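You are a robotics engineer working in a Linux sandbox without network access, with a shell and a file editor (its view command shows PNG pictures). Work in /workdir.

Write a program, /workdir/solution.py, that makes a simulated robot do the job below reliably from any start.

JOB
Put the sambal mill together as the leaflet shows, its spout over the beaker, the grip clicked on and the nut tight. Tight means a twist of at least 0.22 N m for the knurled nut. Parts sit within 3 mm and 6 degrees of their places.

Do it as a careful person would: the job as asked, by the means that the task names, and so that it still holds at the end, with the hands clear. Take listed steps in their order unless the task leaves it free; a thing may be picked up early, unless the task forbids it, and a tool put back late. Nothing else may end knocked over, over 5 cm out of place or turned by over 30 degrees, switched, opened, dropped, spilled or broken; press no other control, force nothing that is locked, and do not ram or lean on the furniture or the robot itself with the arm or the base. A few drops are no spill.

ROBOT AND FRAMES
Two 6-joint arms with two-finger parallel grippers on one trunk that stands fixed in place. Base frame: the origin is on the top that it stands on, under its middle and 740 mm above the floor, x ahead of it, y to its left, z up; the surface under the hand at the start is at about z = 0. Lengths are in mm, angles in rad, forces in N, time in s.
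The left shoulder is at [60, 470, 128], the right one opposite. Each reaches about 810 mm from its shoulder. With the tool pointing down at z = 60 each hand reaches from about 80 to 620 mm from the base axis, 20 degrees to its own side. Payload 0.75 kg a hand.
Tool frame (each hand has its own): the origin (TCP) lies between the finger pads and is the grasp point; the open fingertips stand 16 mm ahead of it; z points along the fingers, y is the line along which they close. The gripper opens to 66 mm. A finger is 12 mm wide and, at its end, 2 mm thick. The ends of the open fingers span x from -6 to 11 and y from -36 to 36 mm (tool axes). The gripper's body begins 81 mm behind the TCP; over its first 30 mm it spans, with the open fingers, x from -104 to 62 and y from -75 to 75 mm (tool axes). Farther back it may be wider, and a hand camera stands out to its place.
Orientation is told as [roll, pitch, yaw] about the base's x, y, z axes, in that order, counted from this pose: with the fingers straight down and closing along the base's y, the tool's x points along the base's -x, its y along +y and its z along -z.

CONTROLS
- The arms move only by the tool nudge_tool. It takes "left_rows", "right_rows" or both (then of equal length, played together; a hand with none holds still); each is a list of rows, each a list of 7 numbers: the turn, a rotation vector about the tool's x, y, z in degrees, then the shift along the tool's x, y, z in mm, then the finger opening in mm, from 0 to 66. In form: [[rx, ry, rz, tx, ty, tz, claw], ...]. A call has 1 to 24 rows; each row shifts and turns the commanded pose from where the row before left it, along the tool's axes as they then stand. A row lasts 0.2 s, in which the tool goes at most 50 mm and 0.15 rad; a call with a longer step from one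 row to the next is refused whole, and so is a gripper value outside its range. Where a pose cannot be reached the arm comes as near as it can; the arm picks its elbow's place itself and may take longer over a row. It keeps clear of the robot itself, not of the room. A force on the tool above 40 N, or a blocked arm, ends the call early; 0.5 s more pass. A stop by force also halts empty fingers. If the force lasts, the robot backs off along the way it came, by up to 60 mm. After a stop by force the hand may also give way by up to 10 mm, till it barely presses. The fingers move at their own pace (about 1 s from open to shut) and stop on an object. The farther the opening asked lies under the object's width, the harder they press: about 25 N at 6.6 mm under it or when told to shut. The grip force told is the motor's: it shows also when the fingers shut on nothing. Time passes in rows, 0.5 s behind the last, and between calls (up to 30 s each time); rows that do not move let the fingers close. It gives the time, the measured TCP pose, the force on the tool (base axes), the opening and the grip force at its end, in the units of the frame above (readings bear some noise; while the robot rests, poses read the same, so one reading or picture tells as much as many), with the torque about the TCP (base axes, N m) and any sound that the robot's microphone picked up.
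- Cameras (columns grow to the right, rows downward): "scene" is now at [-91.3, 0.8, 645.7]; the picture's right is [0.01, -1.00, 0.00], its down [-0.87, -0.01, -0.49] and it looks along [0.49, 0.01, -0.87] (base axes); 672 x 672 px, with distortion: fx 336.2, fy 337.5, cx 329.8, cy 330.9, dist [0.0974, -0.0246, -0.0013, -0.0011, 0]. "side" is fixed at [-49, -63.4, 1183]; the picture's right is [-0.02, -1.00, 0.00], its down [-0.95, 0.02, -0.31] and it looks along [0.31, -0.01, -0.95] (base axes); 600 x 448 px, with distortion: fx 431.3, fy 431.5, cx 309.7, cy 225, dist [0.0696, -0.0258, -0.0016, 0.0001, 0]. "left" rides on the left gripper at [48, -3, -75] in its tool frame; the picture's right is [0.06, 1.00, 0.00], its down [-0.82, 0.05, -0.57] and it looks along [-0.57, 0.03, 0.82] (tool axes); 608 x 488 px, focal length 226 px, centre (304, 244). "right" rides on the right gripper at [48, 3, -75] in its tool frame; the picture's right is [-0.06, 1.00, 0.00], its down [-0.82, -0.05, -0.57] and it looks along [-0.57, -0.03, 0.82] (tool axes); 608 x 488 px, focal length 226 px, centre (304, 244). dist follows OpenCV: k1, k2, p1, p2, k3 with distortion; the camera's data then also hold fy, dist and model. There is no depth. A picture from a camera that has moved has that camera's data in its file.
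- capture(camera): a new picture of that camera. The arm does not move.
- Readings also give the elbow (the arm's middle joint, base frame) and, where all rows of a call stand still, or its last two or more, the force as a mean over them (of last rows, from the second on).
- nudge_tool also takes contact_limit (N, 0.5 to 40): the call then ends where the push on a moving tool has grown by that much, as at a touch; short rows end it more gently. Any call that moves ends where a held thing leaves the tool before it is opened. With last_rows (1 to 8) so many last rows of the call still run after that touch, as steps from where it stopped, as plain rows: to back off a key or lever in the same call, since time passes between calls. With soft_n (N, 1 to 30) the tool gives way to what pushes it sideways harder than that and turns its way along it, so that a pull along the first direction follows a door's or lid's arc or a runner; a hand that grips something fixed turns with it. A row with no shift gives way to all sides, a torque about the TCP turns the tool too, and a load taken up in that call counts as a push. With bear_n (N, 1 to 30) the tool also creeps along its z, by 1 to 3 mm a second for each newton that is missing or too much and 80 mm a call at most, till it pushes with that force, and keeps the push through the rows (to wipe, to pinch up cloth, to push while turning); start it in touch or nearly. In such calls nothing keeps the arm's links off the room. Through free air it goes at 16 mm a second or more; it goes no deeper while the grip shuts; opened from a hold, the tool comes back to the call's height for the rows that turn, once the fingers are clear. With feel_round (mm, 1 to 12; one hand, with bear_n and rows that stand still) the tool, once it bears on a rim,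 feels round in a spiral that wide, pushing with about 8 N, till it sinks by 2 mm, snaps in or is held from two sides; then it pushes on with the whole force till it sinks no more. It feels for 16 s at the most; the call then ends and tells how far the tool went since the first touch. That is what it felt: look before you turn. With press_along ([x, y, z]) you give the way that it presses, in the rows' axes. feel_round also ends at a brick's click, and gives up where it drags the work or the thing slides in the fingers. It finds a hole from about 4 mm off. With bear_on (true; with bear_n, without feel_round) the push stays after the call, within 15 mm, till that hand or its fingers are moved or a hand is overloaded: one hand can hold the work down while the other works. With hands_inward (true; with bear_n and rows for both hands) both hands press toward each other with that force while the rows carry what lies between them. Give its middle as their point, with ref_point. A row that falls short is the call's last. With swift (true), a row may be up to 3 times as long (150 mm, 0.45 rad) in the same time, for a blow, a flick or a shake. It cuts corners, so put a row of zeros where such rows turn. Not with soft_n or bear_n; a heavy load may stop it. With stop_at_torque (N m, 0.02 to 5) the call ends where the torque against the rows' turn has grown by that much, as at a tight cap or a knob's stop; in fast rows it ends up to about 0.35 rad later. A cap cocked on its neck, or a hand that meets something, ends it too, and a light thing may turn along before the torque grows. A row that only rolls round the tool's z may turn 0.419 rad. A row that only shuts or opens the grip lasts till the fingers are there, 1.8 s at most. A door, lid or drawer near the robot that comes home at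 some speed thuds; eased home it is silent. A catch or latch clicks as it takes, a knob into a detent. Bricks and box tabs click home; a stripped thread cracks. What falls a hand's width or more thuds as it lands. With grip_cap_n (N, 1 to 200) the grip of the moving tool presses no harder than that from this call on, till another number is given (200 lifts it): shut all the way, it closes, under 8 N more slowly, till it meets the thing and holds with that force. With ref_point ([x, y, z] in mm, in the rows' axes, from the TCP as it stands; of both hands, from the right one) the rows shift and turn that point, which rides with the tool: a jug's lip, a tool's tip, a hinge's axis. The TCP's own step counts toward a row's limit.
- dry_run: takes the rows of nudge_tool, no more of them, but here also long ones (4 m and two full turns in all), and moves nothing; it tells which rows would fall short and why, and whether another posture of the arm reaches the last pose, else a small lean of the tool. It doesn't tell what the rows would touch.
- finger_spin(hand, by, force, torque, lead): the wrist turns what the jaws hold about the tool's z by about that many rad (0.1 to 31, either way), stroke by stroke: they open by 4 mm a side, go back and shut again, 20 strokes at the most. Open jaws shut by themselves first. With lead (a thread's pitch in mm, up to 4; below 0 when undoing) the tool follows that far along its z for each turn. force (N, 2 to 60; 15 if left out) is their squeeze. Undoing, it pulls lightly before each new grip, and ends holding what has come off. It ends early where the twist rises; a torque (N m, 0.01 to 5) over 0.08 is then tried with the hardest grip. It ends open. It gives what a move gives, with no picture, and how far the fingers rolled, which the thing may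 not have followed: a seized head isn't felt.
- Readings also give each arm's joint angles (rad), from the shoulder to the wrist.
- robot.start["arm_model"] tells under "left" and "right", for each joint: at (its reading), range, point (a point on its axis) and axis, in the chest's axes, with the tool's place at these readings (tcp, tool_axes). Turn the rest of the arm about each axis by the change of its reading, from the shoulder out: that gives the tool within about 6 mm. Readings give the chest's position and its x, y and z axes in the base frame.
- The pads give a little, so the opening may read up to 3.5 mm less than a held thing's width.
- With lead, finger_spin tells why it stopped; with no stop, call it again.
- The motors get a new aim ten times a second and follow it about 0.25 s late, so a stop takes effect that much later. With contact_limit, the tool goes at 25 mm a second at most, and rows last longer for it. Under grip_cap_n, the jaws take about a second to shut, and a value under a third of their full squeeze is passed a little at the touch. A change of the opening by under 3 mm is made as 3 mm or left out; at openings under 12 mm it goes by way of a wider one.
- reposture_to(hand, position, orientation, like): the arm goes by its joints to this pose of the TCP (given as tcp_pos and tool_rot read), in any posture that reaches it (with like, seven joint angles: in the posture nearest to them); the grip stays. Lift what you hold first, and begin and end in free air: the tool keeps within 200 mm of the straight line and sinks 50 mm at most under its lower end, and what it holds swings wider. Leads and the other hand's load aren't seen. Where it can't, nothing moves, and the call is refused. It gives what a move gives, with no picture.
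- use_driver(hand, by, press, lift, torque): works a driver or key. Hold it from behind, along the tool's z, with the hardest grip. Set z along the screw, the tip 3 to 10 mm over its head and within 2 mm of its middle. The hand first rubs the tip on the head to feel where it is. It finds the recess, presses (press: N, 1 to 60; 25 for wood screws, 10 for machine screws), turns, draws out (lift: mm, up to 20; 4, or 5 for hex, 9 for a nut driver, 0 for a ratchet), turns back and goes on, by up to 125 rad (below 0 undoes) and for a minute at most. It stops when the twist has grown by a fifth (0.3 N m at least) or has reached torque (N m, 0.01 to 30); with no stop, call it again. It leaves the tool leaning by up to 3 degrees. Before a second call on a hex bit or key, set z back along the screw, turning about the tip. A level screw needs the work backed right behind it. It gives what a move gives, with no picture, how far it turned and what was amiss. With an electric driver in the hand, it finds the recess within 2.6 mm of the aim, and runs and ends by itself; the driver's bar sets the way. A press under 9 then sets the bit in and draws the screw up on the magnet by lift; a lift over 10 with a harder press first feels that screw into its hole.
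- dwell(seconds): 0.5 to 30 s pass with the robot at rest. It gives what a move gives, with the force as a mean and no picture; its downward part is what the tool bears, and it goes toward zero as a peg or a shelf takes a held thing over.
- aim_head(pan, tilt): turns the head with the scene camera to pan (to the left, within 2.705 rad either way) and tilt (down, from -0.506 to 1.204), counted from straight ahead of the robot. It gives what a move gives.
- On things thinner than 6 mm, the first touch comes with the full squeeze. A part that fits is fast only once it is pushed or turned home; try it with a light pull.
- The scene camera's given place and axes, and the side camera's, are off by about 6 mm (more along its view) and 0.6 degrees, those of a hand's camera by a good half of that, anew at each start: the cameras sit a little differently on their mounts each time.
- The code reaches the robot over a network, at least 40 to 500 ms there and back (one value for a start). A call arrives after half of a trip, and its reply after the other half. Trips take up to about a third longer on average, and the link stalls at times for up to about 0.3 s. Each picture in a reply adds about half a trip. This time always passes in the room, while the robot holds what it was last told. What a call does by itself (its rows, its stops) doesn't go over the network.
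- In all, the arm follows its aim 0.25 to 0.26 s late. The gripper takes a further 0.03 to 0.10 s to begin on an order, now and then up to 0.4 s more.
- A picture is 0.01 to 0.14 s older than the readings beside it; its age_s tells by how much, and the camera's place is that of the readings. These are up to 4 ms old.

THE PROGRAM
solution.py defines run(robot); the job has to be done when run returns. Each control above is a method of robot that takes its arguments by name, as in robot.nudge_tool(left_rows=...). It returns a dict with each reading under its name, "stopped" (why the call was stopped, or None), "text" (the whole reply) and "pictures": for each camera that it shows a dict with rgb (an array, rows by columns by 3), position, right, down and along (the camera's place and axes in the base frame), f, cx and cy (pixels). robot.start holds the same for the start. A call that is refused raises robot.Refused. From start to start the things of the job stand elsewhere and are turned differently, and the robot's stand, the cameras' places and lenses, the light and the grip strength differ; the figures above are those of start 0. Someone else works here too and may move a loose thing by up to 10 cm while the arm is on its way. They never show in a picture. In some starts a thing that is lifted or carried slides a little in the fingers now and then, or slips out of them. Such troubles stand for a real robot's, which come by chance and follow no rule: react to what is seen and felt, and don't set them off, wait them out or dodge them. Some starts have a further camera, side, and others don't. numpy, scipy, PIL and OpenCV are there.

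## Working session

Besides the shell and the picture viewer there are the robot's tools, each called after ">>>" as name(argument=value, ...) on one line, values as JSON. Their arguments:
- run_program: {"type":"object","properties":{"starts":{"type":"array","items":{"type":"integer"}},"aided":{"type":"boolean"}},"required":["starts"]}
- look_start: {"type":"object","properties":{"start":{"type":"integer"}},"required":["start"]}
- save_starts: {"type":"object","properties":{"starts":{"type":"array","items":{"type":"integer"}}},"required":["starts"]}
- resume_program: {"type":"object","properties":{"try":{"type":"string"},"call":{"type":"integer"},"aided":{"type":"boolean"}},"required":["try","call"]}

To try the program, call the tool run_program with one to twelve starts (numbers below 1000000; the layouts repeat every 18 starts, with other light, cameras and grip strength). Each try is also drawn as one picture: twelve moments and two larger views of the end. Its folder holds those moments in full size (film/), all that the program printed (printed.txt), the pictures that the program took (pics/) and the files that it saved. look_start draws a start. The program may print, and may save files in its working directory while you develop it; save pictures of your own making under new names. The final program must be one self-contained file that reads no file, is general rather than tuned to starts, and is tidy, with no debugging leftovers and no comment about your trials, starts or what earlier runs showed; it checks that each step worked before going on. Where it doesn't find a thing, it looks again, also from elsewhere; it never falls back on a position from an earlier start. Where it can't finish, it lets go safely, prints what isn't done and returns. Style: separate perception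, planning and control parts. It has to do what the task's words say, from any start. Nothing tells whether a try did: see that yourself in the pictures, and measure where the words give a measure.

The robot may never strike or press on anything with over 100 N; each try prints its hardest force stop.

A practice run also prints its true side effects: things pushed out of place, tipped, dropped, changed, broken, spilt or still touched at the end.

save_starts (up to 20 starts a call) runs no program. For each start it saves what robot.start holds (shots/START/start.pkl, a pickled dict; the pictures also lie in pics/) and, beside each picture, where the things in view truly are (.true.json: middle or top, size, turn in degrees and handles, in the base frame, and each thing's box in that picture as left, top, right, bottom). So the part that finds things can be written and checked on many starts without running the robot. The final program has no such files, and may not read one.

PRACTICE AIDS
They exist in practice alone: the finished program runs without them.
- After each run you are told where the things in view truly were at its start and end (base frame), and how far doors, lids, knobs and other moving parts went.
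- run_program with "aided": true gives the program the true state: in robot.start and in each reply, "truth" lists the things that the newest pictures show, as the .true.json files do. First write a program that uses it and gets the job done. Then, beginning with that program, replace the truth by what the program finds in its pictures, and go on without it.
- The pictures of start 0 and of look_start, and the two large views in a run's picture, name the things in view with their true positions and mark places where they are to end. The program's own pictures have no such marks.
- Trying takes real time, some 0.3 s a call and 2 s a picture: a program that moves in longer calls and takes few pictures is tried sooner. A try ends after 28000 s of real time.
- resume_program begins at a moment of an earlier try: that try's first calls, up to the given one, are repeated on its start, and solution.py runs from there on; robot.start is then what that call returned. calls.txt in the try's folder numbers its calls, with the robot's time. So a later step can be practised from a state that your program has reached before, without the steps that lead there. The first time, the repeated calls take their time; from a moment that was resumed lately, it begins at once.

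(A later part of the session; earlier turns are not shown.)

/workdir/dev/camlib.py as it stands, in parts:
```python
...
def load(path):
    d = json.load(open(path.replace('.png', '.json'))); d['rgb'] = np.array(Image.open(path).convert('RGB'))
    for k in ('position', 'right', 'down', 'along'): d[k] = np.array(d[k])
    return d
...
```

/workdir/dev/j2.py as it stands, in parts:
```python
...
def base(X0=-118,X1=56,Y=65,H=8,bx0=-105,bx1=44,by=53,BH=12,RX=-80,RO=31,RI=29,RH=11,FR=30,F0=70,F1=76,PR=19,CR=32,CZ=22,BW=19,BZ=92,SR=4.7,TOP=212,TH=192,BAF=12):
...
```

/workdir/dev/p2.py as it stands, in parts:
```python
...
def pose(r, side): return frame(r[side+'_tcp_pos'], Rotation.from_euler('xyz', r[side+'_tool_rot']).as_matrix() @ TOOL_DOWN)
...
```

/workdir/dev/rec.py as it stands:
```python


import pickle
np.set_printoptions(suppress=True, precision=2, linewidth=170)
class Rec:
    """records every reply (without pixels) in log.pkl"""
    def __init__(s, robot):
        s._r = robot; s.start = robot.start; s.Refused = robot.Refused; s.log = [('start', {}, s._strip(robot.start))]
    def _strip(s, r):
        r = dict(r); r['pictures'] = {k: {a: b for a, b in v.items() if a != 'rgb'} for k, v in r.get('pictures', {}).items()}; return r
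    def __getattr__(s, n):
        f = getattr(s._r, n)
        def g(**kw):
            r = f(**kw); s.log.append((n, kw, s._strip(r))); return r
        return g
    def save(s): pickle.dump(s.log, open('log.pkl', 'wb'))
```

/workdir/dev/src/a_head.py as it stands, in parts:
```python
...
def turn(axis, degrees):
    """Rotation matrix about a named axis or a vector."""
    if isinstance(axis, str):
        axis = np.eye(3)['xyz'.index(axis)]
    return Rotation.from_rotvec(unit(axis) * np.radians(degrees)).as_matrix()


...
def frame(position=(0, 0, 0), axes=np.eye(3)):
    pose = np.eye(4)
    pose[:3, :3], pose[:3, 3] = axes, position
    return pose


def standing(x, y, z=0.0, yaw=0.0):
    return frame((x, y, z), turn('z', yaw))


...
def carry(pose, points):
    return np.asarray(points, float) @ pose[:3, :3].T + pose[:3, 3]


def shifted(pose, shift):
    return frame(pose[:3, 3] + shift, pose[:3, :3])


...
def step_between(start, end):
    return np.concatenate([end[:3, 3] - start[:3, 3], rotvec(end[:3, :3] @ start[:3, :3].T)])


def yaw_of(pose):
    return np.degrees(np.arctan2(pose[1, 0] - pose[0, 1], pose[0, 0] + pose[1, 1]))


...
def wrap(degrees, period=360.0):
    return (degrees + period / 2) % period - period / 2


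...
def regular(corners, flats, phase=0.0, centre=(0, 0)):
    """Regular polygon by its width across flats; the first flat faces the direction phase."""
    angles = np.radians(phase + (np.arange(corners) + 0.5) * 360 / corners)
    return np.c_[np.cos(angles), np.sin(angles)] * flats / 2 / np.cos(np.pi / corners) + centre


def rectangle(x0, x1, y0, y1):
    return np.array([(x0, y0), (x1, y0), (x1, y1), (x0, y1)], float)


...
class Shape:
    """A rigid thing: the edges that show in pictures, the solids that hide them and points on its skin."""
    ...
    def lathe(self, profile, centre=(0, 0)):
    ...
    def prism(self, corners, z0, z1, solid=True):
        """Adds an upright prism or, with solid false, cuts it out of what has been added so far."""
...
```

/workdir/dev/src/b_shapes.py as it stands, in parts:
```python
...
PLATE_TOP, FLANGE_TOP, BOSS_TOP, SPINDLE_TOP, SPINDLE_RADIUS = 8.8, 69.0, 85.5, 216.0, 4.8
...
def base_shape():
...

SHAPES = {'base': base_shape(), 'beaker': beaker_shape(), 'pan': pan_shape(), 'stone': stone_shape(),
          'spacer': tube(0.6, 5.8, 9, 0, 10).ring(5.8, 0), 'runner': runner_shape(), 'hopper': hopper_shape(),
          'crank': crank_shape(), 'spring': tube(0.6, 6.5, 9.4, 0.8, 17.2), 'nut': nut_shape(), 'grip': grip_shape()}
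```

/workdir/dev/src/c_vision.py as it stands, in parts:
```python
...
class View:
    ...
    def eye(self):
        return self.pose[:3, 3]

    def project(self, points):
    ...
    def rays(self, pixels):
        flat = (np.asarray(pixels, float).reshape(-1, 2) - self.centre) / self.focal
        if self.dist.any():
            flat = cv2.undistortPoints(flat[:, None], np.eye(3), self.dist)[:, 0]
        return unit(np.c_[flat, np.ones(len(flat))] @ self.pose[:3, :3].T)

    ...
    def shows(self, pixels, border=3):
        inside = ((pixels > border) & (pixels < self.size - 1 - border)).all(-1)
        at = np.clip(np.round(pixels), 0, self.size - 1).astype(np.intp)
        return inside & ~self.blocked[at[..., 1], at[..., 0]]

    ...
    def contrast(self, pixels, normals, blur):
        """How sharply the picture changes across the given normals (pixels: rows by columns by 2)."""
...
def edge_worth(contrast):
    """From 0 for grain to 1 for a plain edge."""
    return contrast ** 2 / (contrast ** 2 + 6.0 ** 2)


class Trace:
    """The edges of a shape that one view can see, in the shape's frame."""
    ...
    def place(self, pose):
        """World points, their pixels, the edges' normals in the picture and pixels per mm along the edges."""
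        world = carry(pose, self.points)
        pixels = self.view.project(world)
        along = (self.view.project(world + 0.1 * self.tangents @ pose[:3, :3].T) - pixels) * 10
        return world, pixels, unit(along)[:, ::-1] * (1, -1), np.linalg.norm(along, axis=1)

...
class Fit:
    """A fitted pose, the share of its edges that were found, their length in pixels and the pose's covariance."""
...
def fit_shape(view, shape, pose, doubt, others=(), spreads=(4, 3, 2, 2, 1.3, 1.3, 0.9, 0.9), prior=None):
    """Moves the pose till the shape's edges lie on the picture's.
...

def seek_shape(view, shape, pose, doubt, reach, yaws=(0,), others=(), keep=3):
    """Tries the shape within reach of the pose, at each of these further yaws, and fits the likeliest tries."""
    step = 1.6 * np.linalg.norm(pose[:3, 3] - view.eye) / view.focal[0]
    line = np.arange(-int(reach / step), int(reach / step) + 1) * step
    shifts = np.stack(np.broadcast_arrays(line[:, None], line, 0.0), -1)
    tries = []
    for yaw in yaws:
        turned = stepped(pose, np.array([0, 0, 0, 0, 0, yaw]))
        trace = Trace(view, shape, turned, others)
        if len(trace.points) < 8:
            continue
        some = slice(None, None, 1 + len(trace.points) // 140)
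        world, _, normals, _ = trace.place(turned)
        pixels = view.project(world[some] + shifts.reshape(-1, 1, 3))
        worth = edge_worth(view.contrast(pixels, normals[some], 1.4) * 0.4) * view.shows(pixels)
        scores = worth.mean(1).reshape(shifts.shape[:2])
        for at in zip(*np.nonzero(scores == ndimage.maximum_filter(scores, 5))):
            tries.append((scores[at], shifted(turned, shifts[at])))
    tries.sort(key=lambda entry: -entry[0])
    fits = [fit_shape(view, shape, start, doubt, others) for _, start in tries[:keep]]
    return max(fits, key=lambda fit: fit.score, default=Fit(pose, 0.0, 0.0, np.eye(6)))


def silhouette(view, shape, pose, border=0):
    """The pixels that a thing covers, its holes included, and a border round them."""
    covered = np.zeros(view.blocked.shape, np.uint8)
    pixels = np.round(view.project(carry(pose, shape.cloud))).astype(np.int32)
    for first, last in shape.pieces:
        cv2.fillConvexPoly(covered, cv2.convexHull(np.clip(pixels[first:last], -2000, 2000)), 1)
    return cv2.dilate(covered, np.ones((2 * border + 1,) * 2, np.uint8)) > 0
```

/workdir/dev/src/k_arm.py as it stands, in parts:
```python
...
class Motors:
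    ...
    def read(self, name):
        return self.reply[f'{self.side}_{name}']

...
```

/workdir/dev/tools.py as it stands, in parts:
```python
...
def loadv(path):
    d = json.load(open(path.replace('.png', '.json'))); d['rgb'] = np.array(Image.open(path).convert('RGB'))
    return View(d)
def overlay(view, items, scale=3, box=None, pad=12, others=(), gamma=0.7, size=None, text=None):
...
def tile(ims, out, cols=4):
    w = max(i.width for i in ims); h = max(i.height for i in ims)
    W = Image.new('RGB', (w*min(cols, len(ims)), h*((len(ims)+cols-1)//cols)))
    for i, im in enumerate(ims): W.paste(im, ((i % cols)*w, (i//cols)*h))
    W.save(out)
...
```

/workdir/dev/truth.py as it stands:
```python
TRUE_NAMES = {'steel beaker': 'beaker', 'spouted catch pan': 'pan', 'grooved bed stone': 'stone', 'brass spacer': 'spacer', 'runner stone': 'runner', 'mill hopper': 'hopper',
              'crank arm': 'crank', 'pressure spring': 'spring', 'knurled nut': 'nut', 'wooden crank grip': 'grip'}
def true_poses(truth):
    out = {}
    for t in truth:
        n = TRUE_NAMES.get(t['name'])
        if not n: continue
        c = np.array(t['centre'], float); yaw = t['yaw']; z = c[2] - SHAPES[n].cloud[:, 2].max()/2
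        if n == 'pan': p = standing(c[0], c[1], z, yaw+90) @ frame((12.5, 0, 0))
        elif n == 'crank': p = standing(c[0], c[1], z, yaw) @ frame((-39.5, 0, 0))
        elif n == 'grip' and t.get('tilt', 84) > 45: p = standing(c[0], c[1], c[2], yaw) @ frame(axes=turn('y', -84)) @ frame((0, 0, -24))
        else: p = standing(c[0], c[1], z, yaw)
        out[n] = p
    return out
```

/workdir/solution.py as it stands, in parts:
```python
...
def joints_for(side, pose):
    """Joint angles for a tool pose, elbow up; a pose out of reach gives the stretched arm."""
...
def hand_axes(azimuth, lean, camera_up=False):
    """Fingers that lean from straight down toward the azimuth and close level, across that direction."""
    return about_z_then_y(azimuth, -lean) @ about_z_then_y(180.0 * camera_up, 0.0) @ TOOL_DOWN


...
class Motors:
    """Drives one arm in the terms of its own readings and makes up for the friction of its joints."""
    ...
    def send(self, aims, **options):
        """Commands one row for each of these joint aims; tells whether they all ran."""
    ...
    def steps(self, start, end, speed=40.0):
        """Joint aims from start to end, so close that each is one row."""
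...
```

```bash
cd /workdir; cat > dev/src/d_survey.py <<'EOF'


# ======================================================================================================
# Perception: finding the things on the table
# ======================================================================================================

TABLE_X, TABLE_Y, CELL = (-190.0, 720.0), (-580.0, 580.0), 2.5
TABLE_GRID = np.stack(np.meshgrid(np.arange(*TABLE_X, CELL), np.arange(*TABLE_Y, CELL), indexing='ij'), -1)
MAST = Shape().lathe([(0, 0), (55, 0), (55, 8), (0, 8)]).prism(regular(4, 56), 0, 600)
ARM_FOOT = Shape().lathe([(0, 0), (112, 0), (112, 20), (85, 80), (75, 150), (0, 150)])
ARM_FOOT.prism(rectangle(-215, 0, -60, 60), 0, 80)
ROBOT_BODY = [(MAST, standing(0, 0)), (ARM_FOOT, standing(60, 470)), (ARM_FOOT, standing(60, -470))]

# Of each part: its colour, the radius and height of its bulk, and the yaws at which it looks different.
LOOKS = {'beaker': ('grey', 26, 36, (0,)), 'pan': ('grey', 52, 20, range(0, 360, 12)),
         'stone': ('dark', 28, 14, range(0, 90, 15)), 'spacer': ('brass', 9, 6, (0,)),
         'runner': ('dark', 29, 18, (0, 30)), 'hopper': ('grey', 48, 36, (0,)),
         'crank': ('green', 16, 9, range(0, 360, 8)), 'spring': ('grey', 10, 9, (0,)), 'nut': ('brass', 16, 9, (0,)),
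         'grip': ('wood', 16, 14, range(0, 360, 15))}
LYING = frame((0, 0, 14.0), turn('y', -84)) @ frame((0, 0, -24))


def ramp(values, low, high):
    return np.clip((values - low) / (high - low), 0, 1).astype(np.float32)


def from_above(view, layer, z):
    """A layer of the picture, laid out on the table's grid at this height."""
    pixels = view.project(np.dstack([TABLE_GRID, np.full(TABLE_GRID.shape[:2], z)])).astype(np.float32)
    return cv2.remap(layer.astype(np.float32), pixels[..., 0], pixels[..., 1], cv2.INTER_LINEAR)


def colour_layers(view):
    """How much each pixel looks like each material, judged against the bare table around it."""
    tone = np.log(cv2.GaussianBlur(view.rgb.astype(np.float32), (0, 0), 0.7) + 3)
    tone = np.dstack([tone.mean(2), tone[..., 0] - tone[..., 1], tone[..., 1] - tone[..., 2]])
    spots = view.project(np.dstack([TABLE_GRID, np.zeros(TABLE_GRID.shape[:2])])[20:-80:3, 40:-40:3].reshape(-1, 3))
    spots = np.round(spots[view.shows(spots)]).astype(np.intp)
    table = np.median(tone[spots[:, 1], spots[:, 0]], 0)
    for limits in ((0.3, 0.06, 0.08), (0.12, 0.04, 0.05)):
        bare = ((np.abs(tone - table) < limits).all(2) & ~view.blocked).astype(np.float32)[..., None]
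        sums = cv2.blur(cv2.blur(np.dstack([tone * bare, bare]), (61, 61)), (61, 61))
        table = (sums[..., :3] + 0.02 * table) / (sums[..., 3:] + 0.02)
    light, red, yellow = np.moveaxis(tone - table, 2, 0)
    grey = ramp(np.abs(red), 0.16, 0.1) * ramp(yellow, 0.16, 0.08) * ramp(light + 2 * yellow, -0.16, -0.36)
    layers = {'grey': grey, 'dark': grey * ramp(light, -0.35, -0.55), 'green': ramp(red, -0.12, -0.25),
              'brass': ramp(yellow - red, 0.05, 0.2) * ramp(red, -0.02, 0.05),
              'wood': ramp(red, 0.16, 0.28) * ramp(red, 0.9, 0.7) * ramp(yellow - red, 0.15, 0.0),
              'any': np.maximum(ramp(light, -0.25, -0.45), ramp(np.hypot(red, yellow), 0.12, 0.2))}
    return {name: layer * ~view.blocked for name, layer in layers.items()}


def peaks(scores, count, floor, apart):
    """Table positions of the highest local peaks."""
    found = np.argwhere((scores == ndimage.maximum_filter(scores, int(apart / CELL))) & (scores > floor))
    found = found[np.argsort(-scores[found[:, 0], found[:, 1]])[:count]]
    return TABLE_GRID[found[:, 0], found[:, 1]]


def disc_mean(grid, radius):
    size = 2 * int(round(radius / CELL)) + 1
    disc = cv2.getStructuringElement(cv2.MORPH_ELLIPSE, (size, size)).astype(np.float32)
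    return cv2.filter2D(grid, -1, disc / disc.sum())


def covered_by(view, things, border):
    return np.any([silhouette(view, shape, pose, border) for shape, pose in things], 0)


def find_base(view):
    """The base's fit in a picture of the whole table."""
    green = from_above(view, colour_layers(view)['green'], PLATE_TOP)
    fits = []
    for x, y in peaks(disc_mean(green, 70), 1, 0.3, 100):
        for yaw in range(0, 360, 90):
            start = standing(x, y, 0, yaw) @ frame((25, 0, 0))
            fits.append(seek_shape(view, SHAPES['base'], start, (10, 10, 6, 0.7, 0.7, 4), 45, range(-42, 43, 6),
                                   ROBOT_BODY))
    return max(fits, key=lambda fit: fit.score, default=None)


def find_parts(view, names, known):
    """Fits of those of the named parts that the view shows; known lists the (shape, pose) of all else."""
    free = ~covered_by(view, known, 2)
    layers = {name: layer * free for name, layer in colour_layers(view).items()}
    offers = []
    for name in names:
        colour, radius, height, yaws = LOOKS[name]
        shape, layer = SHAPES[name], layers[colour]
        grid = from_above(view, layer, height)
        around = from_above(view, np.maximum(layer, layers['any']), height)
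        wide = 1.5 * radius + 14
        near = 1.1 * radius + 5
        rim = (disc_mean(around, wide) * wide ** 2 - disc_mean(around, near) * near ** 2) / (wide ** 2 - near ** 2)
        for x, y in peaks(disc_mean(grid, radius) - rim, 4, 0.15, 2 * radius):
            start = standing(x, y) @ (LYING if name == 'grip' else np.eye(4))
            fit = seek_upright(view, name, start, 10 + 0.1 * radius, known)
            inside = silhouette(view, shape, fit.pose) & free & ~view.blocked
            outside = silhouette(view, shape, fit.pose, 5) & ~silhouette(view, shape, fit.pose, 2)
            if inside.any() and outside.any():
                merit = fit.score * min(1.0, layer[inside].mean() / 0.6) * (1 - layer[outside].mean()) ** 2
                offers.append((merit, name, fit))
    found = {}
    for merit, name, fit in sorted(offers, key=lambda offer: -offer[0]):
        taken = any(footprints_meet(name, fit.pose, other, rival.pose) for other, rival in found.items())
        if merit > 0.22 and name not in found and not taken:
            found[name], fit.merit = fit, merit
    return found


def seek_upright(view, name, start, reach, others):
    """Seeks a part that rests on the table near the start, at any yaw."""
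    middle = carry(start, (0, 0, 24 if name == 'grip' else 0))
    starts = [frame(middle, turn('z', yaw)) @ shifted(start, -middle) for yaw in LOOKS[name][3]]
    return seek_shape(view, SHAPES[name], starts, (6, 6, 2, 0.6, 0.6, 6), reach, others)


def footprints_meet(name, pose, other, other_pose):
    return np.linalg.norm(pose[:2, 3] - other_pose[:2, 3]) < 0.8 * (LOOKS[name][1] + LOOKS[other][1])
EOF
python3 - <<'EOF'
s=open('/workdir/dev/src/c_vision.py').read()
a=s.index('def seek_shape'); b=s.index('def silhouette')
s=s[:a]+'''def spun(pose, yaws):
    """The pose turned about the upright through its origin by each of the yaws."""
    return [frame(pose[:3, 3], turn('z', yaw) @ pose[:3, :3]) for yaw in yaws]


def seek_shape(view, shape, starts, doubt, reach, others=(), keep=3):
    """Tries the shape within reach of each of the poses in starts and fits the likeliest tries."""
    step = 1.6 * np.linalg.norm(starts[0][:3, 3] - view.eye) / view.focal[0]
    line = np.arange(-int(reach / step), int(reach / step) + 1) * step
    shifts = np.stack(np.broadcast_arrays(line[:, None], line, 0.0), -1)
    tries = []
    for start in starts:
        trace = Trace(view, shape, start, others)
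        if len(trace.points) < 8:
            continue
        some = slice(None, None, 1 + len(trace.points) // 140)
        world, _, normals, _ = trace.place(start)
        pixels = view.project(world[some] + shifts.reshape(-1, 1, 3))
        worth = edge_worth(view.contrast(pixels, normals[some], 1.4) * 0.4) * view.shows(pixels)
        scores = worth.mean(1).reshape(shifts.shape[:2])
        for at in zip(*np.nonzero(scores == ndimage.maximum_filter(scores, 5))):
            tries.append((scores[at], start, shifts[at]))
    tries.sort(key=lambda entry: -entry[0])
    fits = [fit_shape(view, shape, shifted(start, shift), doubt, others) for _, start, shift in tries[:keep]]
    return max(fits, key=lambda fit: fit.score, default=Fit(starts[0], 0.0, 0.0, np.eye(6)))


'''+s[b:]
open('/workdir/dev/src/c_vision.py','w').write(s)
s=open('/workdir/dev/src/d_survey.py').read()
s=s.replace('''            fits.append(seek_shape(view, SHAPES['base'], start, (10, 10, 6, 0.7, 0.7, 4), 45, range(-42, 43, 6),
                                   ROBOT_BODY))''','''            fits.append(seek_shape(view, SHAPES['base'], spun(start, range(-42, 43, 6)), (10, 10, 6, 0.7, 0.7, 4), 45,
                                   ROBOT_BODY))''')
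open('/workdir/dev/src/d_survey.py','w').write(s)
EOF
cat > dev/s1.py <<'EOF'
from tools import *
ims=[]
for s in range(18,27):
    log=pickle.load(open(f'/workdir/runs/012_start{s}/log.pkl','rb')); T=true_poses([r for n,k,r in log if k.get('camera')=='scene'][0]['truth'])
    v=loadv(sorted(glob.glob(f'/workdir/runs/012_start{s}/pics/*_scene.png'))[-1]); t0=time.time()
    b=find_base(v); t1=time.time(); known=ROBOT_BODY+[(SHAPES['base'],b.pose)]
    F=find_parts(v,list(LOOKS),known); out=''
    for n in LOOKS:
        if n not in F: out+=f' {n}:NONE'; continue
        d=step_between(T[n],F[n].pose); per={'pan':360,'stone':90,'runner':60,'crank':360,'grip':360}.get(n)
        out+=f' {n[:3]} {F[n].merit:.2f}/{np.linalg.norm(d[:2]):.0f}'+(f'/{wrap(d[5],per):.0f}' if per else '')
    print(s,b.pose[:2,3].round(),'%.0f %.2f t%.0f+%.0f'%(yaw_of(b.pose),b.score,t1-t0,time.time()-t1),out)
    if s in(19,22,25): ims.append(overlay(v,[(SHAPES[n],f.pose) for n,f in F.items()]+known[3:],others=ROBOT_BODY,size=750)); L=colour_layers(v); ims.append(Image.fromarray((np.dstack([L['grey'],np.maximum(L['green'],L['brass']),np.maximum(L['dark'],L['wood'])])*200+55*covered_by(v,known,2)[...,None]).astype(np.uint8)).crop((0,130,672,560)))
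tile(ims,'/workdir/v/a.png',2)
EOF
cd dev; time python3 s1.py
```

```text
18 [270.  76.] -17 0.13 t5+5  beaker:NONE pan 0.62/4/-93 sto 0.87/1/1 spa 0.84/2 run 0.26/542/6 hopper:NONE cra 0.74/7/-0 spr 0.46/637 nut 0.91/6 grip:NONE
19 [244.  27.] 24 0.00 t5+5  bea 0.76/9 pan:NONE sto 0.91/9/-5 spa 0.88/9 run 0.75/6/-28 hop 0.70/11 cra 0.82/6/1 spr 0.57/488 nut 0.30/552 grip:NONE
20 [204. -16.] -72 0.03 t5+5  beaker:NONE pan 0.68/459/-115 stone:NONE spa 0.69/589 run 0.72/10/-3 hop 0.29/453 cra 0.82/8/-0 spr 0.70/5 nut 0.97/5 gri 0.77/9/-1
21 [397. 118.] -145 0.06 t5+5  bea 0.74/11 pan:NONE sto 0.80/9/-7 spa 0.63/10 runner:NONE hopper:NONE cra 0.77/10/-1 spr 0.69/10 nut 0.95/8 grip:NONE
22 [134.  39.] 0 0.83 t8+5  bea 0.47/11 pan:NONE sto 0.85/13/1 spa 0.82/13 runner:NONE hopper:NONE cra 0.55/74/-178 spr 0.59/13 nut 0.96/14 gri 0.72/10/3
23 [299.  45.] 6 0.76 t6+3  bea 0.75/7 pan 0.68/396/-72 sto 0.90/5/-9 spa 0.91/4 run 0.77/4/-25 hopper:NONE cra 0.81/3/1 spr 0.51/803 nut 0.22/426 gri 0.75/4/-0
24 [312.  25.] -42 0.00 t3+5  bea 0.60/5 pan:NONE sto 0.87/5/-2 spa 0.57/4 run 0.75/8/14 hopper:NONE cra 0.84/5/0 spr 0.49/855 nut 0.98/6 gri 0.66/11/-3
25 [292. -24.] -0 0.91 t7+5  beaker:NONE pan 0.51/315/47 sto 0.82/4/3 spa 0.69/787 run 0.71/4/27 hopper:NONE cra 0.78/4/0 spr 0.40/502 nut 0.84/5 gri 0.75/28/-84
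26 [396. -45.] 46 0.43 t4+4  beaker:NONE pan:NONE stone:NONE spa 0.83/10 run 0.74/10/18 hop 0.70/11 cra 0.82/9/0 spr 0.39/294 nut 0.95/11 grip:NONE
real	1m30.738s
user	1m30.746s
sys	0m0.243s
```

View /workdir/v/a.png

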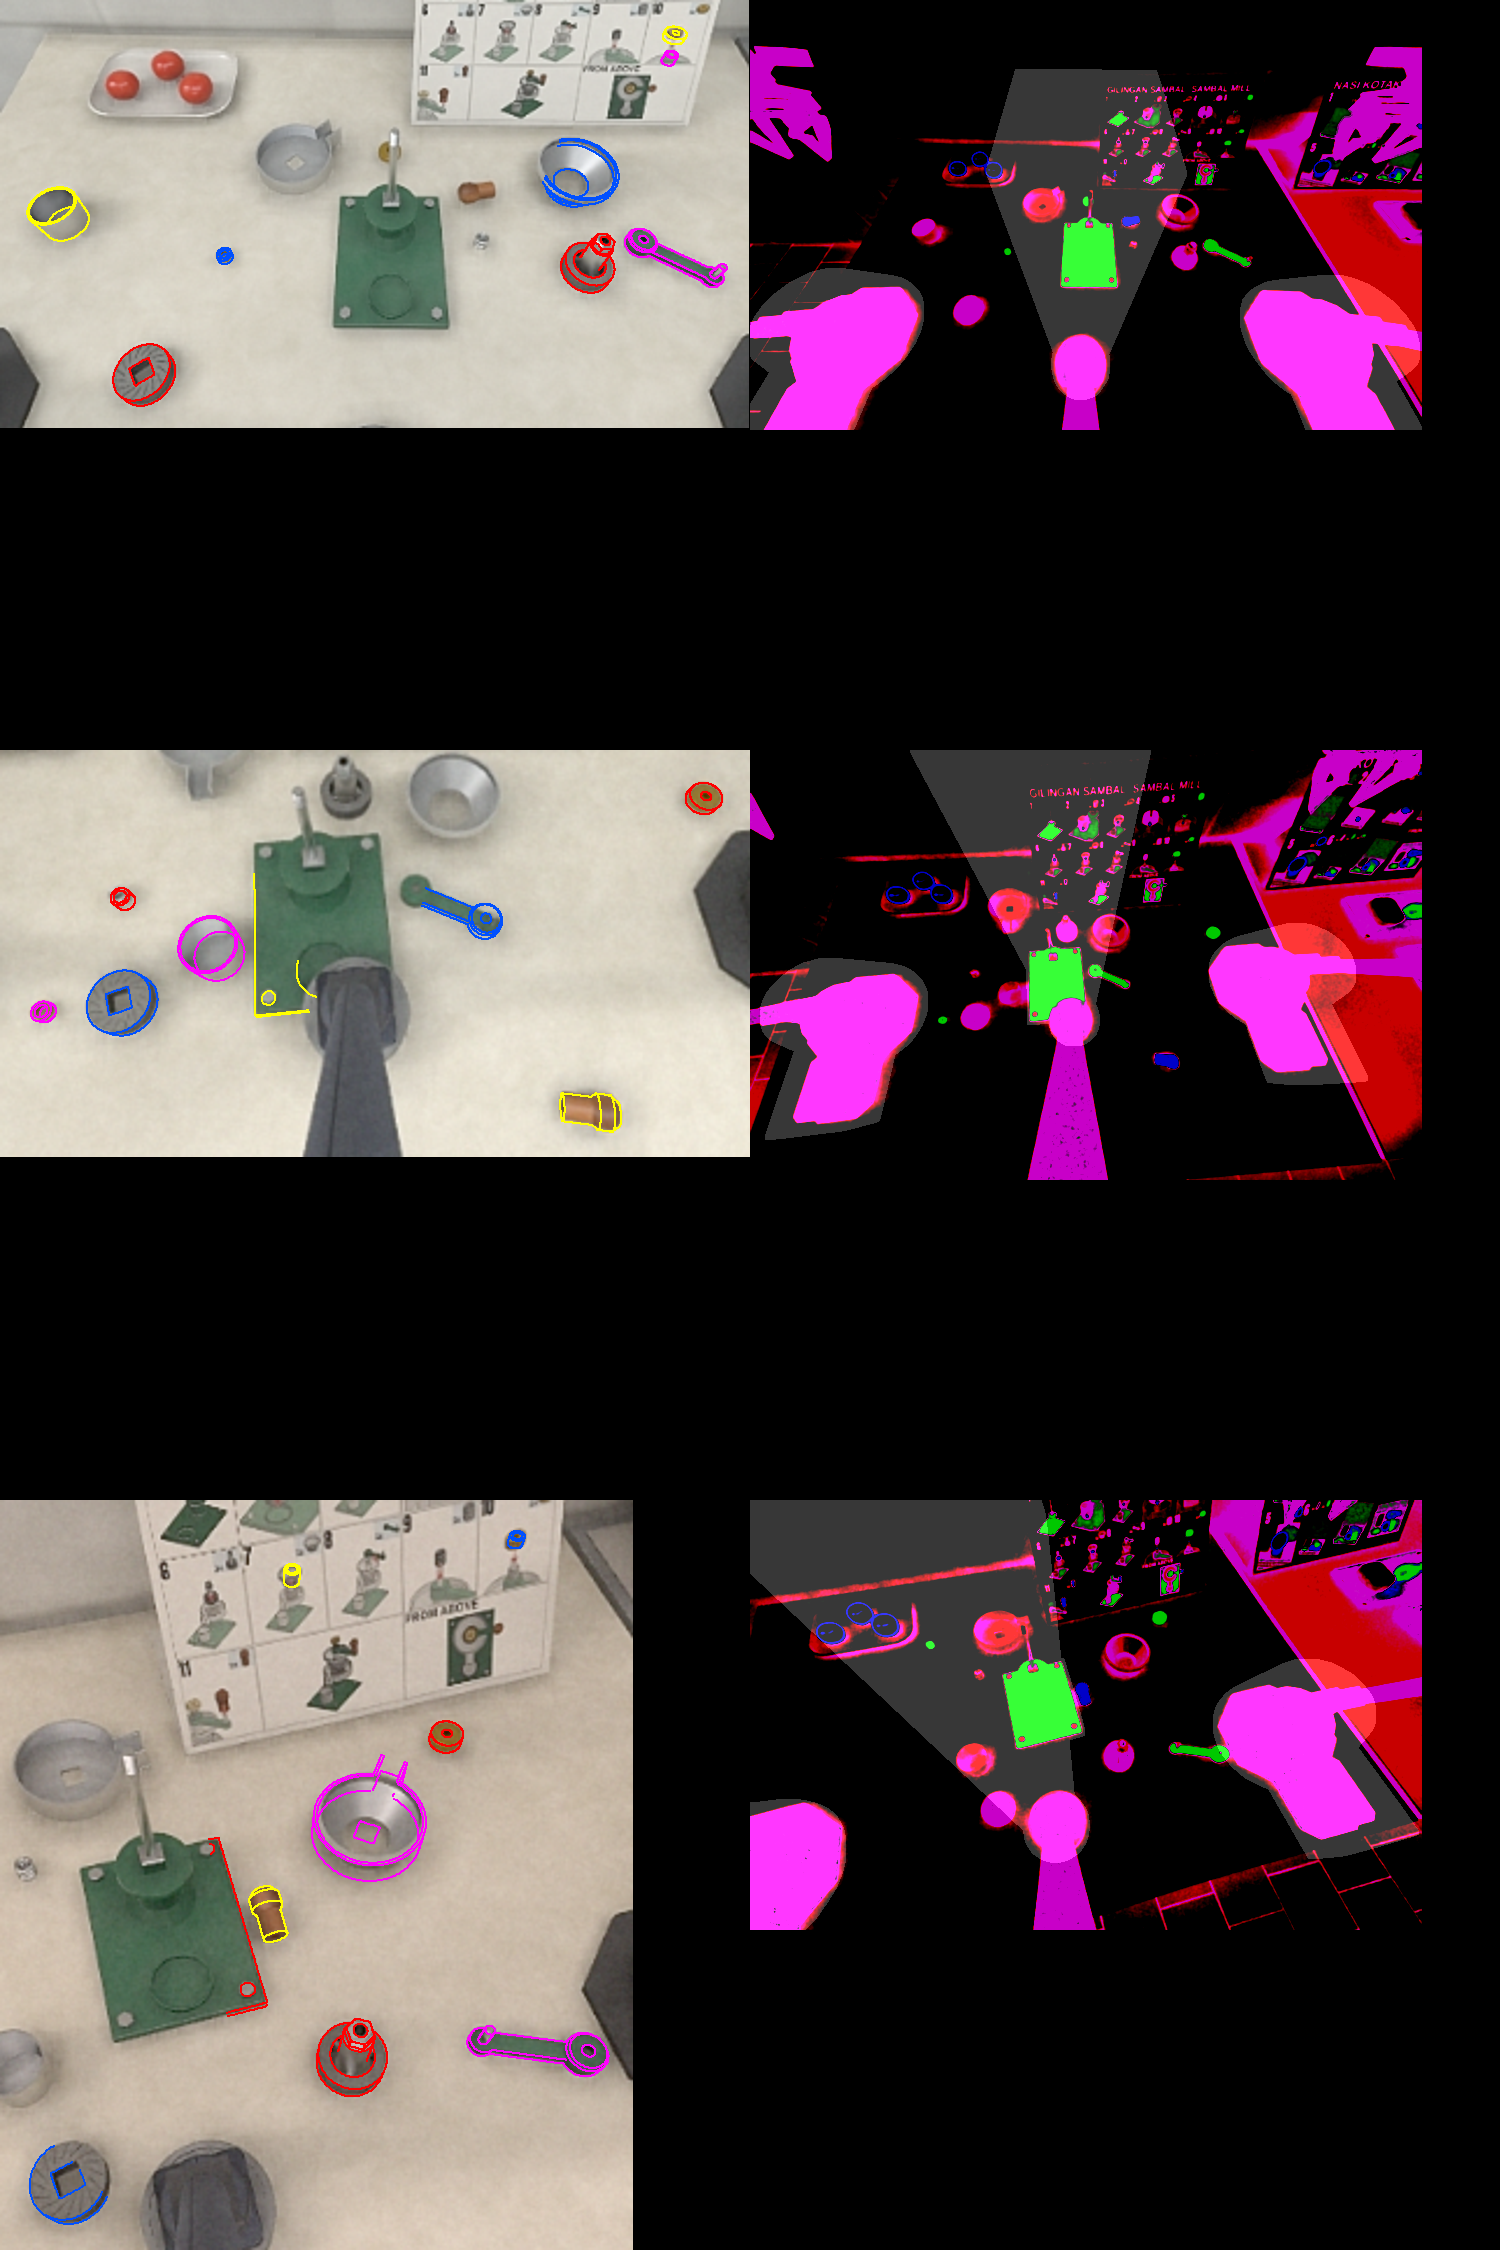

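```bash
cd /workdir/dev; python3 - <<'EOF'
from tools import *
v=loadv('/workdir/runs/012_start19/pics/005_side.png'); a=Image.fromarray((255*(v.rgb/255.)**.6).astype(np.uint8)).crop((200,250,400,448)).resize((500,495),Image.BICUBIC)
w=loadv('/workdir/runs/006_start0/pics/103_right.png'); b=Image.fromarray((255*(w.rgb/255.)**.6).astype(np.uint8))
print(v.eye, w.pose)
tile([a,b],'/workdir/v/a.png',2)
h=loadv('/workdir/runs/012_start19/pics/004_scene.png'); L=colour_layers(h)['dark']
for r in (420,450,500,580,660):
    c=np.flatnonzero(L[r,250:420]>.5)+250; print(r,c.min(),c.max(),h.rays([[c.min(),r],[c.max(),r]]).ravel())
print(h.eye)
EOF
```

```text
[ -75.6  -25.  1187.9] [[  -0.96    0.04    0.26  112.7 ]
 [   0.26   -0.      0.97 -220.2 ]
 [   0.04    1.     -0.01  436.6 ]
 [   0.      0.      0.      1.  ]]Traceback (most recent call last):
  File "<stdin>", line 8, in <module>
    return umr_minimum(a, axis, None, out, keepdims, initial, where)
ValueError: zero-size array to reduction operation minimum which has no identity
```

View /workdir/v/a.png

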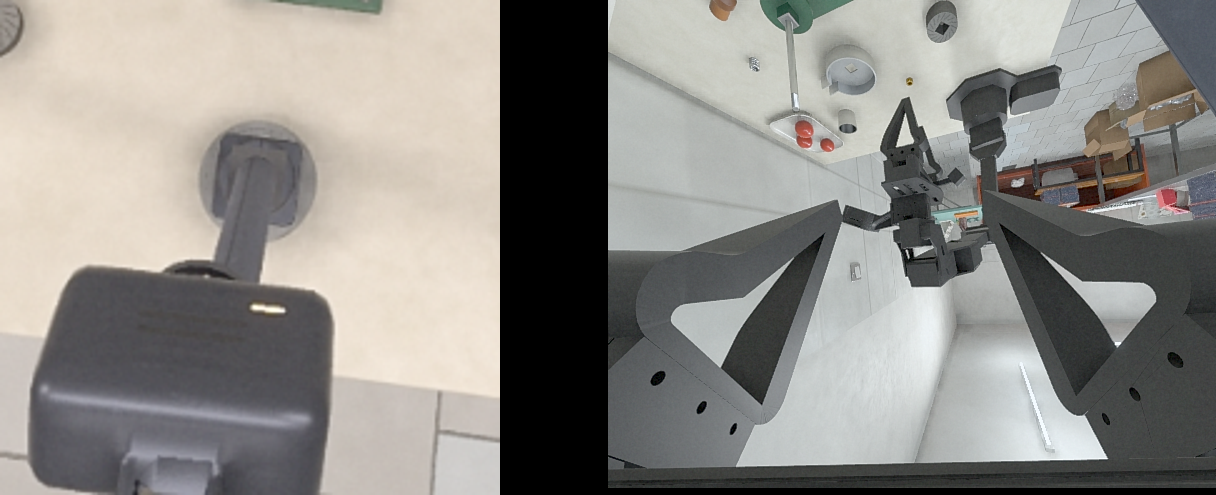

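```bash
cd /workdir; cat > dev/t_sv.py <<'EOF'
def run(robot):
    robot = Rec(robot); ms = {s: Motors(robot, s) for s in ('left', 'right')}
    def go(m, P, speed=40, **o): return m.send(m.steps(m.aim, joints_for(m.side, P), speed), **o)
    m = ms['left']
    go(ms['right'], frame((290, -480, 320), hand_axes(0, 0)))
    go(m, frame((100, 260, 300), hand_axes(-90, 10)))
    go(m, frame((20, 200, 200), hand_axes(-90, 40))); robot.capture(camera='left')
    go(m, frame((40, 150, 110), hand_axes(-95, 35))); robot.capture(camera='left')
    robot.save()
EOF
cat dev/src/*.py dev/rec.py dev/t_sv.py > solution.py
```

```text
(no output)
```

>>> run_program(starts=[22])

```text
start 22: the program ran to its end; ended at 9 s after 6 calls; force stops 0; side effects: none; picture: runs/013_start22/film.png
truly, at the start (base frame, mm): steel beaker middle [75.0, 138.0, 23.0], turned -2.0 degrees; spouted catch pan middle [326.0, 154.0, 14.0], turned -92.0 degrees; grooved bed stone middle [36.0, 225.0, 11.0], turned -76.0 degrees; brass spacer middle [36.0, 301.0, 5.0], turned -81.0 degrees; runner stone middle [247.0, -7.0, 40.0], turned 119.0 degrees; mill hopper middle [220.0, -123.0, 23.0], turned 177.0 degrees; crank arm middle [104.0, -107.0, 18.0], turned -120.0 degrees; pressure spring middle [145.0, 237.0, 9.0], turned -82.0 degrees; knurled nut middle [205.0, -408.0, 8.0], turned -39.0 degrees; wooden crank grip middle [-100.0, -205.0, 14.0], turned 77.0 degrees; leaflet middle [411.0, -148.0, 133.0], turned -91.0 degrees; tomato middle [386.0, 335.0, 25.0], turned -10.0 degrees
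truly, at the end (base frame, mm): steel beaker middle [75.0, 138.0, 23.0], turned -2.0 degrees; spouted catch pan middle [326.0, 154.0, 14.0], turned -92.0 degrees; grooved bed stone middle [36.0, 225.0, 11.0], turned -76.0 degrees; brass spacer middle [36.0, 301.0, 5.0], turned -81.0 degrees; runner stone middle [247.0, -7.0, 40.0], turned 119.0 degrees; mill hopper middle [220.0, -123.0, 23.0], turned 177.0 degrees; crank arm middle [104.0, -107.0, 18.0], turned -120.0 degrees; pressure spring middle [145.0, 237.0, 9.0], turned -82.0 degrees; knurled nut middle [205.0, -408.0, 8.0], turned -39.0 degrees; wooden crank grip middle [-100.0, -205.0, 14.0], turned 77.0 degrees; tomato middle [386.0, 335.0, 25.0], turned -10.0 degrees; leaflet middle [425.0, -805.0, 133.0], turned -90.0 degrees; leaflet middle [411.0, -148.0, 133.0], turned -91.0 degrees
```

```bash
cd /workdir/dev; python3 - <<'EOF'
from tools import *
ims=[]
for f in sorted(glob.glob('/workdir/runs/013_start22/pics/*_left.png'))[1:]:
    v=loadv(f); im=Image.fromarray((255*(v.rgb/255.)**.6).astype(np.uint8)); d=ImageDraw.Draw(im)
    for x in (-100,-50,0,50):
        for z in (0,50,100,150,200,250):
            u,w=v.project([x,0,z]); d.rectangle((u-1,w-1,u+1,w+1),fill='red' if x else 'yellow')
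    ims.append(im.rotate(180))
tile(ims,'/workdir/v/a.png',2)
EOF
```

```text
(no output)
```

View /workdir/v/a.png

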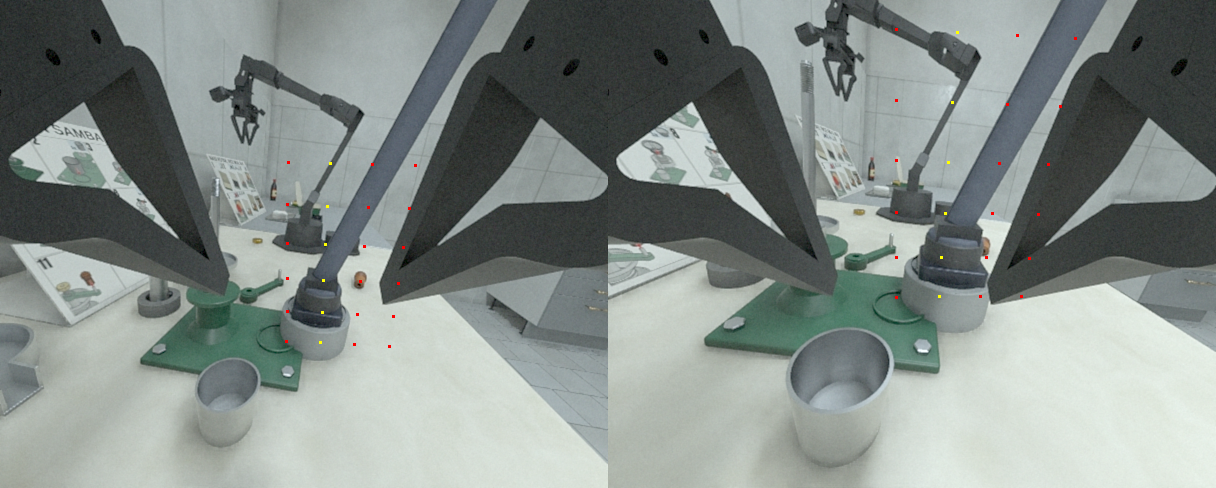

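```bash
cd /workdir/dev; python3 - <<'EOF'
from tools import *
ims=[]
for s,c,yaw in ((19,(577,-265),0),(22,(411,-148),-1)):
    v=loadv(sorted(glob.glob(f'/workdir/runs/012_start{s}/pics/*_scene.png'))[-1])
    P=standing(c[0],c[1],0,yaw)@frame((-87,0,0),turn('y',26))
    y,z=np.meshgrid(np.arange(250,-250,-.8),np.arange(340,-30,-.8)); px=v.project(carry(P,np.dstack([0*y,y,z]))).astype(np.float32)
    im=Image.fromarray(cv2.remap(v.rgb,px[...,0],px[...,1],cv2.INTER_CUBIC)); d=ImageDraw.Draw(im)
    for yy in range(-250,251,50): d.line(((250-yy)/.8,0,(250-yy)/.8,8),fill='red')
    for zz in range(0,341,50): d.line((0,(340-zz)/.8,8,(340-zz)/.8),fill='red')
    ims.append(im)
tile(ims,'/workdir/v/a.png',2)
EOF
```

```text
(no output)
```

View /workdir/v/a.png

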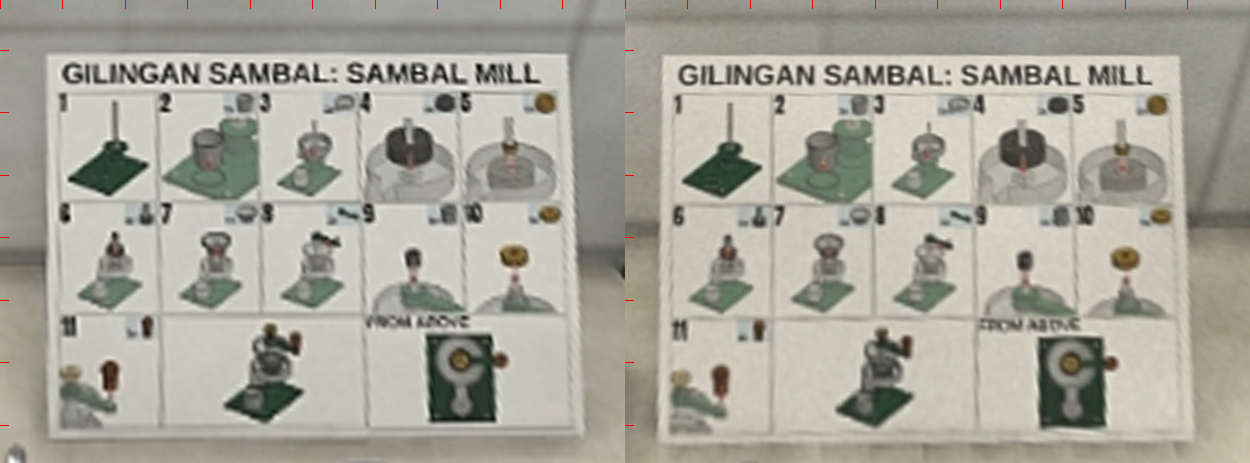

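```bash
cd /workdir; python3 - <<'EOF'
s=open('/workdir/dev/src/d_survey.py').read()
a=s.index('MAST = '); b=s.index('# Of each part')
s=s[:a]+'\n'+s[b:]
s=s.replace("TABLE_GRID = np.stack(np.meshgrid(np.arange(*TABLE_X, CELL), np.arange(*TABLE_Y, CELL), indexing='ij'), -1)\n\n\n","TABLE_GRID = np.stack(np.meshgrid(np.arange(*TABLE_X, CELL), np.arange(*TABLE_Y, CELL), indexing='ij'), -1)\n\n")
a=s.index('def find_base'); b=s.index('def find_parts')
s=s[:a]+'''def find_base(view):
    """The base's fit in a picture of the whole table, or None."""
    green = from_above(view, colour_layers(view)['green'], PLATE_TOP)
    middles = peaks(disc_mean(green, 70), 1, 0.3, 100)
    if not len(middles):
        return None
    starts = [standing(*middles[0], 0, yaw) @ frame((25, 0, 0)) for yaw in range(0, 360, 6)]
    fit = seek_shape(view, SHAPES['base'], starts, (10, 10, 6, 0.7, 0.7, 4), 36, ROBOT_BODY, keep=5)
    return fit if fit.score > 0.3 else None


def find_leaflet(view, base):
    """The pose of the leaflet, which leans somewhere behind the base, or None."""
    starts = [standing(base[0, 3] + 200, y, 0, yaw) @ frame(axes=turn('y', 26))
              for y in (-280, 0, 280) for yaw in (-4, 0, 4)]
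    fit = seek_shape(view, SHAPES['leaflet'], starts, (10, 10, 4, 0.7, 2, 4), 145, keep=5)
    return fit.pose if fit.score > 0.3 else None


def find_clutter(view, known):
    """Points that stand for whatever else lies on the table."""
    strange = colour_layers(view)['any'] * ~covered_by(view, known, 9)
    cells = TABLE_GRID[::4, ::4][(disc_mean(from_above(view, strange, 10), 8) > 0.5)[::4, ::4]]
    return np.vstack([np.c_[cells, np.full(len(cells), z)] for z in (10, 30, 50)])


'''+s[b:]
open('/workdir/dev/src/d_survey.py','w').write(s)
s=open('/workdir/dev/src/b_shapes.py').read()
s=s.replace('''SHAPES = {'base': base_shape(),''','''def leaflet_shape():
    shape = Shape(4.0).prism(rectangle(0, 2, -210, 210), 0, 300)
    for y in (-150, -90, -30, 30, 90, 150):
        shape.prism(rectangle(0, 2, y - 30, y + 30), 0, 300)
    for z in (0, 97, 186, 275, 300):
        shape.line((-1, -205, z), (-1, 205, z))
    for y, z0, z1 in ((-210, 0, 300), (-122, 97, 275), (-41, 8, 275), (41, 97, 275), (122, 8, 275), (210, 0, 300)):
        shape.line((-1, y, z0), (-1, y, z1))
    return shape


def robot_body():
    """The mast and the feet of the arms as (shape, pose)."""
    mast = Shape().lathe([(0, 0), (49, 0), (49, 46), (0, 46)]).prism(regular(4, 62), 46, 110)
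    foot = Shape().lathe([(0, 0), (108, 0), (108, 20), (0, 20)]).lathe([(0, 20), (66, 20), (62, 150), (0, 150)])
    foot.prism(rectangle(-215, 0, -60, 60), 0, 80)
    return [(mast, standing(0, 0)), (Shape().prism(regular(4, 38), 0, 450), frame((-10, 0, 105), turn('y', -19))),
            (foot, standing(60, 470)), (foot, standing(60, -470))]


ROBOT_BODY = robot_body()
SHAPES = {'base': base_shape(), 'leaflet': leaflet_shape(),
         ''')
open('/workdir/dev/src/b_shapes.py','w').write(s)
EOF
cat > dev/s1.py <<'EOF'
from tools import *
from multiprocessing import Pool
def one(s):
    log=pickle.load(open(f'/workdir/runs/012_start{s}/log.pkl','rb')); T=true_poses([r for n,k,r in log if k.get('camera')=='scene'][0]['truth'])
    v=loadv(sorted(glob.glob(f'/workdir/runs/012_start{s}/pics/*_scene.png'))[-1]); t0=time.time()
    b=find_base(v); t1=time.time(); l=find_leaflet(v,b.pose); t2=time.time(); known=ROBOT_BODY+[(SHAPES['base'],b.pose)]+([(SHAPES['leaflet'],l)] if l is not None else [])
    F=find_parts(v,list(LOOKS),known); out=''
    for n in LOOKS:
        if n not in F: out+=f' {n}:NONE'; continue
        d=step_between(T[n],F[n].pose); per={'pan':360,'stone':90,'runner':60,'crank':360,'grip':360}.get(n)
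        out+=f' {n[:3]} {F[n].merit:.2f}/{np.linalg.norm(d[:2]):.0f}'+(f'/{wrap(d[5],per):.0f}' if per else '')
    print(s,b.pose[:2,3].round(),'%.0f %.2f t%.0f+%.0f+%.0f'%(yaw_of(b.pose),b.score,t1-t0,t2-t1,time.time()-t2),None if l is None else l[:2,3].round(),out,flush=True)
if __name__=='__main__': Pool(2).map(one,range(18,27),1)
EOF
cd dev; time OMP_NUM_THREADS=1 python3 s1.py
```

```text
19 [283. -18.] 0 0.79 t4+1+3 [ 474. -261.]  bea 0.76/9 pan 0.62/8/2 sto 0.91/9/-5 spa 0.88/9 run 0.75/6/-28 hop 0.62/6 cra 0.82/6/1 spr 0.78/6 nut 0.79/10 gri 0.66/51/-177
18 [339.  28.] -1 0.75 t4+1+4 [ 523. -264.]  beaker:NONE pan 0.58/345/93 sto 0.87/1/1 spa 0.84/2 run 0.70/4/-25 hop 0.31/333 cra 0.74/7/-0 spr 0.70/6 nut 0.91/6 gri 0.72/6/-4
20 [289. -18.] 0 0.76 t4+1+3 [ 464. -248.]  bea 0.75/7 pan 0.59/9/1 stone:NONE spa 0.64/12 run 0.72/10/-3 hop 0.68/9 cra 0.82/8/-0 spr 0.70/5 nut 0.97/5 gri 0.77/9/-1
21 [402.  83.] -0 0.71 t4+0+4 [ 589. -167.]  bea 0.74/11 pan 0.58/10/2 sto 0.80/9/-7 spa 0.63/10 run 0.66/7/9 hop 0.56/10 cra 0.77/10/-1 spr 0.69/10 nut 0.95/8 gri 0.69/8/-0
22 [134.  40.] 1 0.71 t3+0+4 [ 309. -135.]  bea 0.47/11 pan 0.49/14/1 sto 0.85/13/1 spa 0.82/13 run 0.68/13/-29 hop 0.56/12 cra 0.82/13/1 spr 0.59/13 nut 0.96/14 gri 0.72/10/3
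23 [293.  32.] 0 0.79 t3+1+4 [ 478. -252.]  bea 0.75/7 pan 0.66/5/-0 sto 0.90/5/-9 spa 0.91/4 run 0.77/4/-25 hop 0.50/5 cra 0.81/3/1 spr 0.50/2 nut 0.94/5 gri 0.75/4/-0
24 [344.  25.] -0 0.75 t4+0+4 [ 517. -274.]  bea 0.60/5 pan 0.56/7/1 sto 0.87/5/-2 spa 0.57/4 run 0.75/8/14 hop 0.59/8 cra 0.84/5/0 spr 0.57/7 nut 0.98/6 gri 0.66/11/-3
25 [292. -24.] -0 0.71 t4+1+4 [ 463. -296.]  bea 0.50/5 pan 0.51/315/47 sto 0.82/4/-5 spa 0.81/4 run 0.71/4/27 hop 0.24/302 cra 0.78/4/0 spr 0.57/5 nut 0.84/5 gri 0.75/28/-84
26 [384. -16.] -0 0.74 t4+0+4 [ 567. -251.]  bea 0.79/10 pan 0.57/340/-116 sto 0.88/8/1 spa 0.83/10 run 0.74/10/18 hop 0.24/340 cra 0.82/9/0 spr 0.84/12 nut 0.95/11 gri 0.78/12/3
real	0m40.265s
user	1m13.043s
sys	0m0.469s
```

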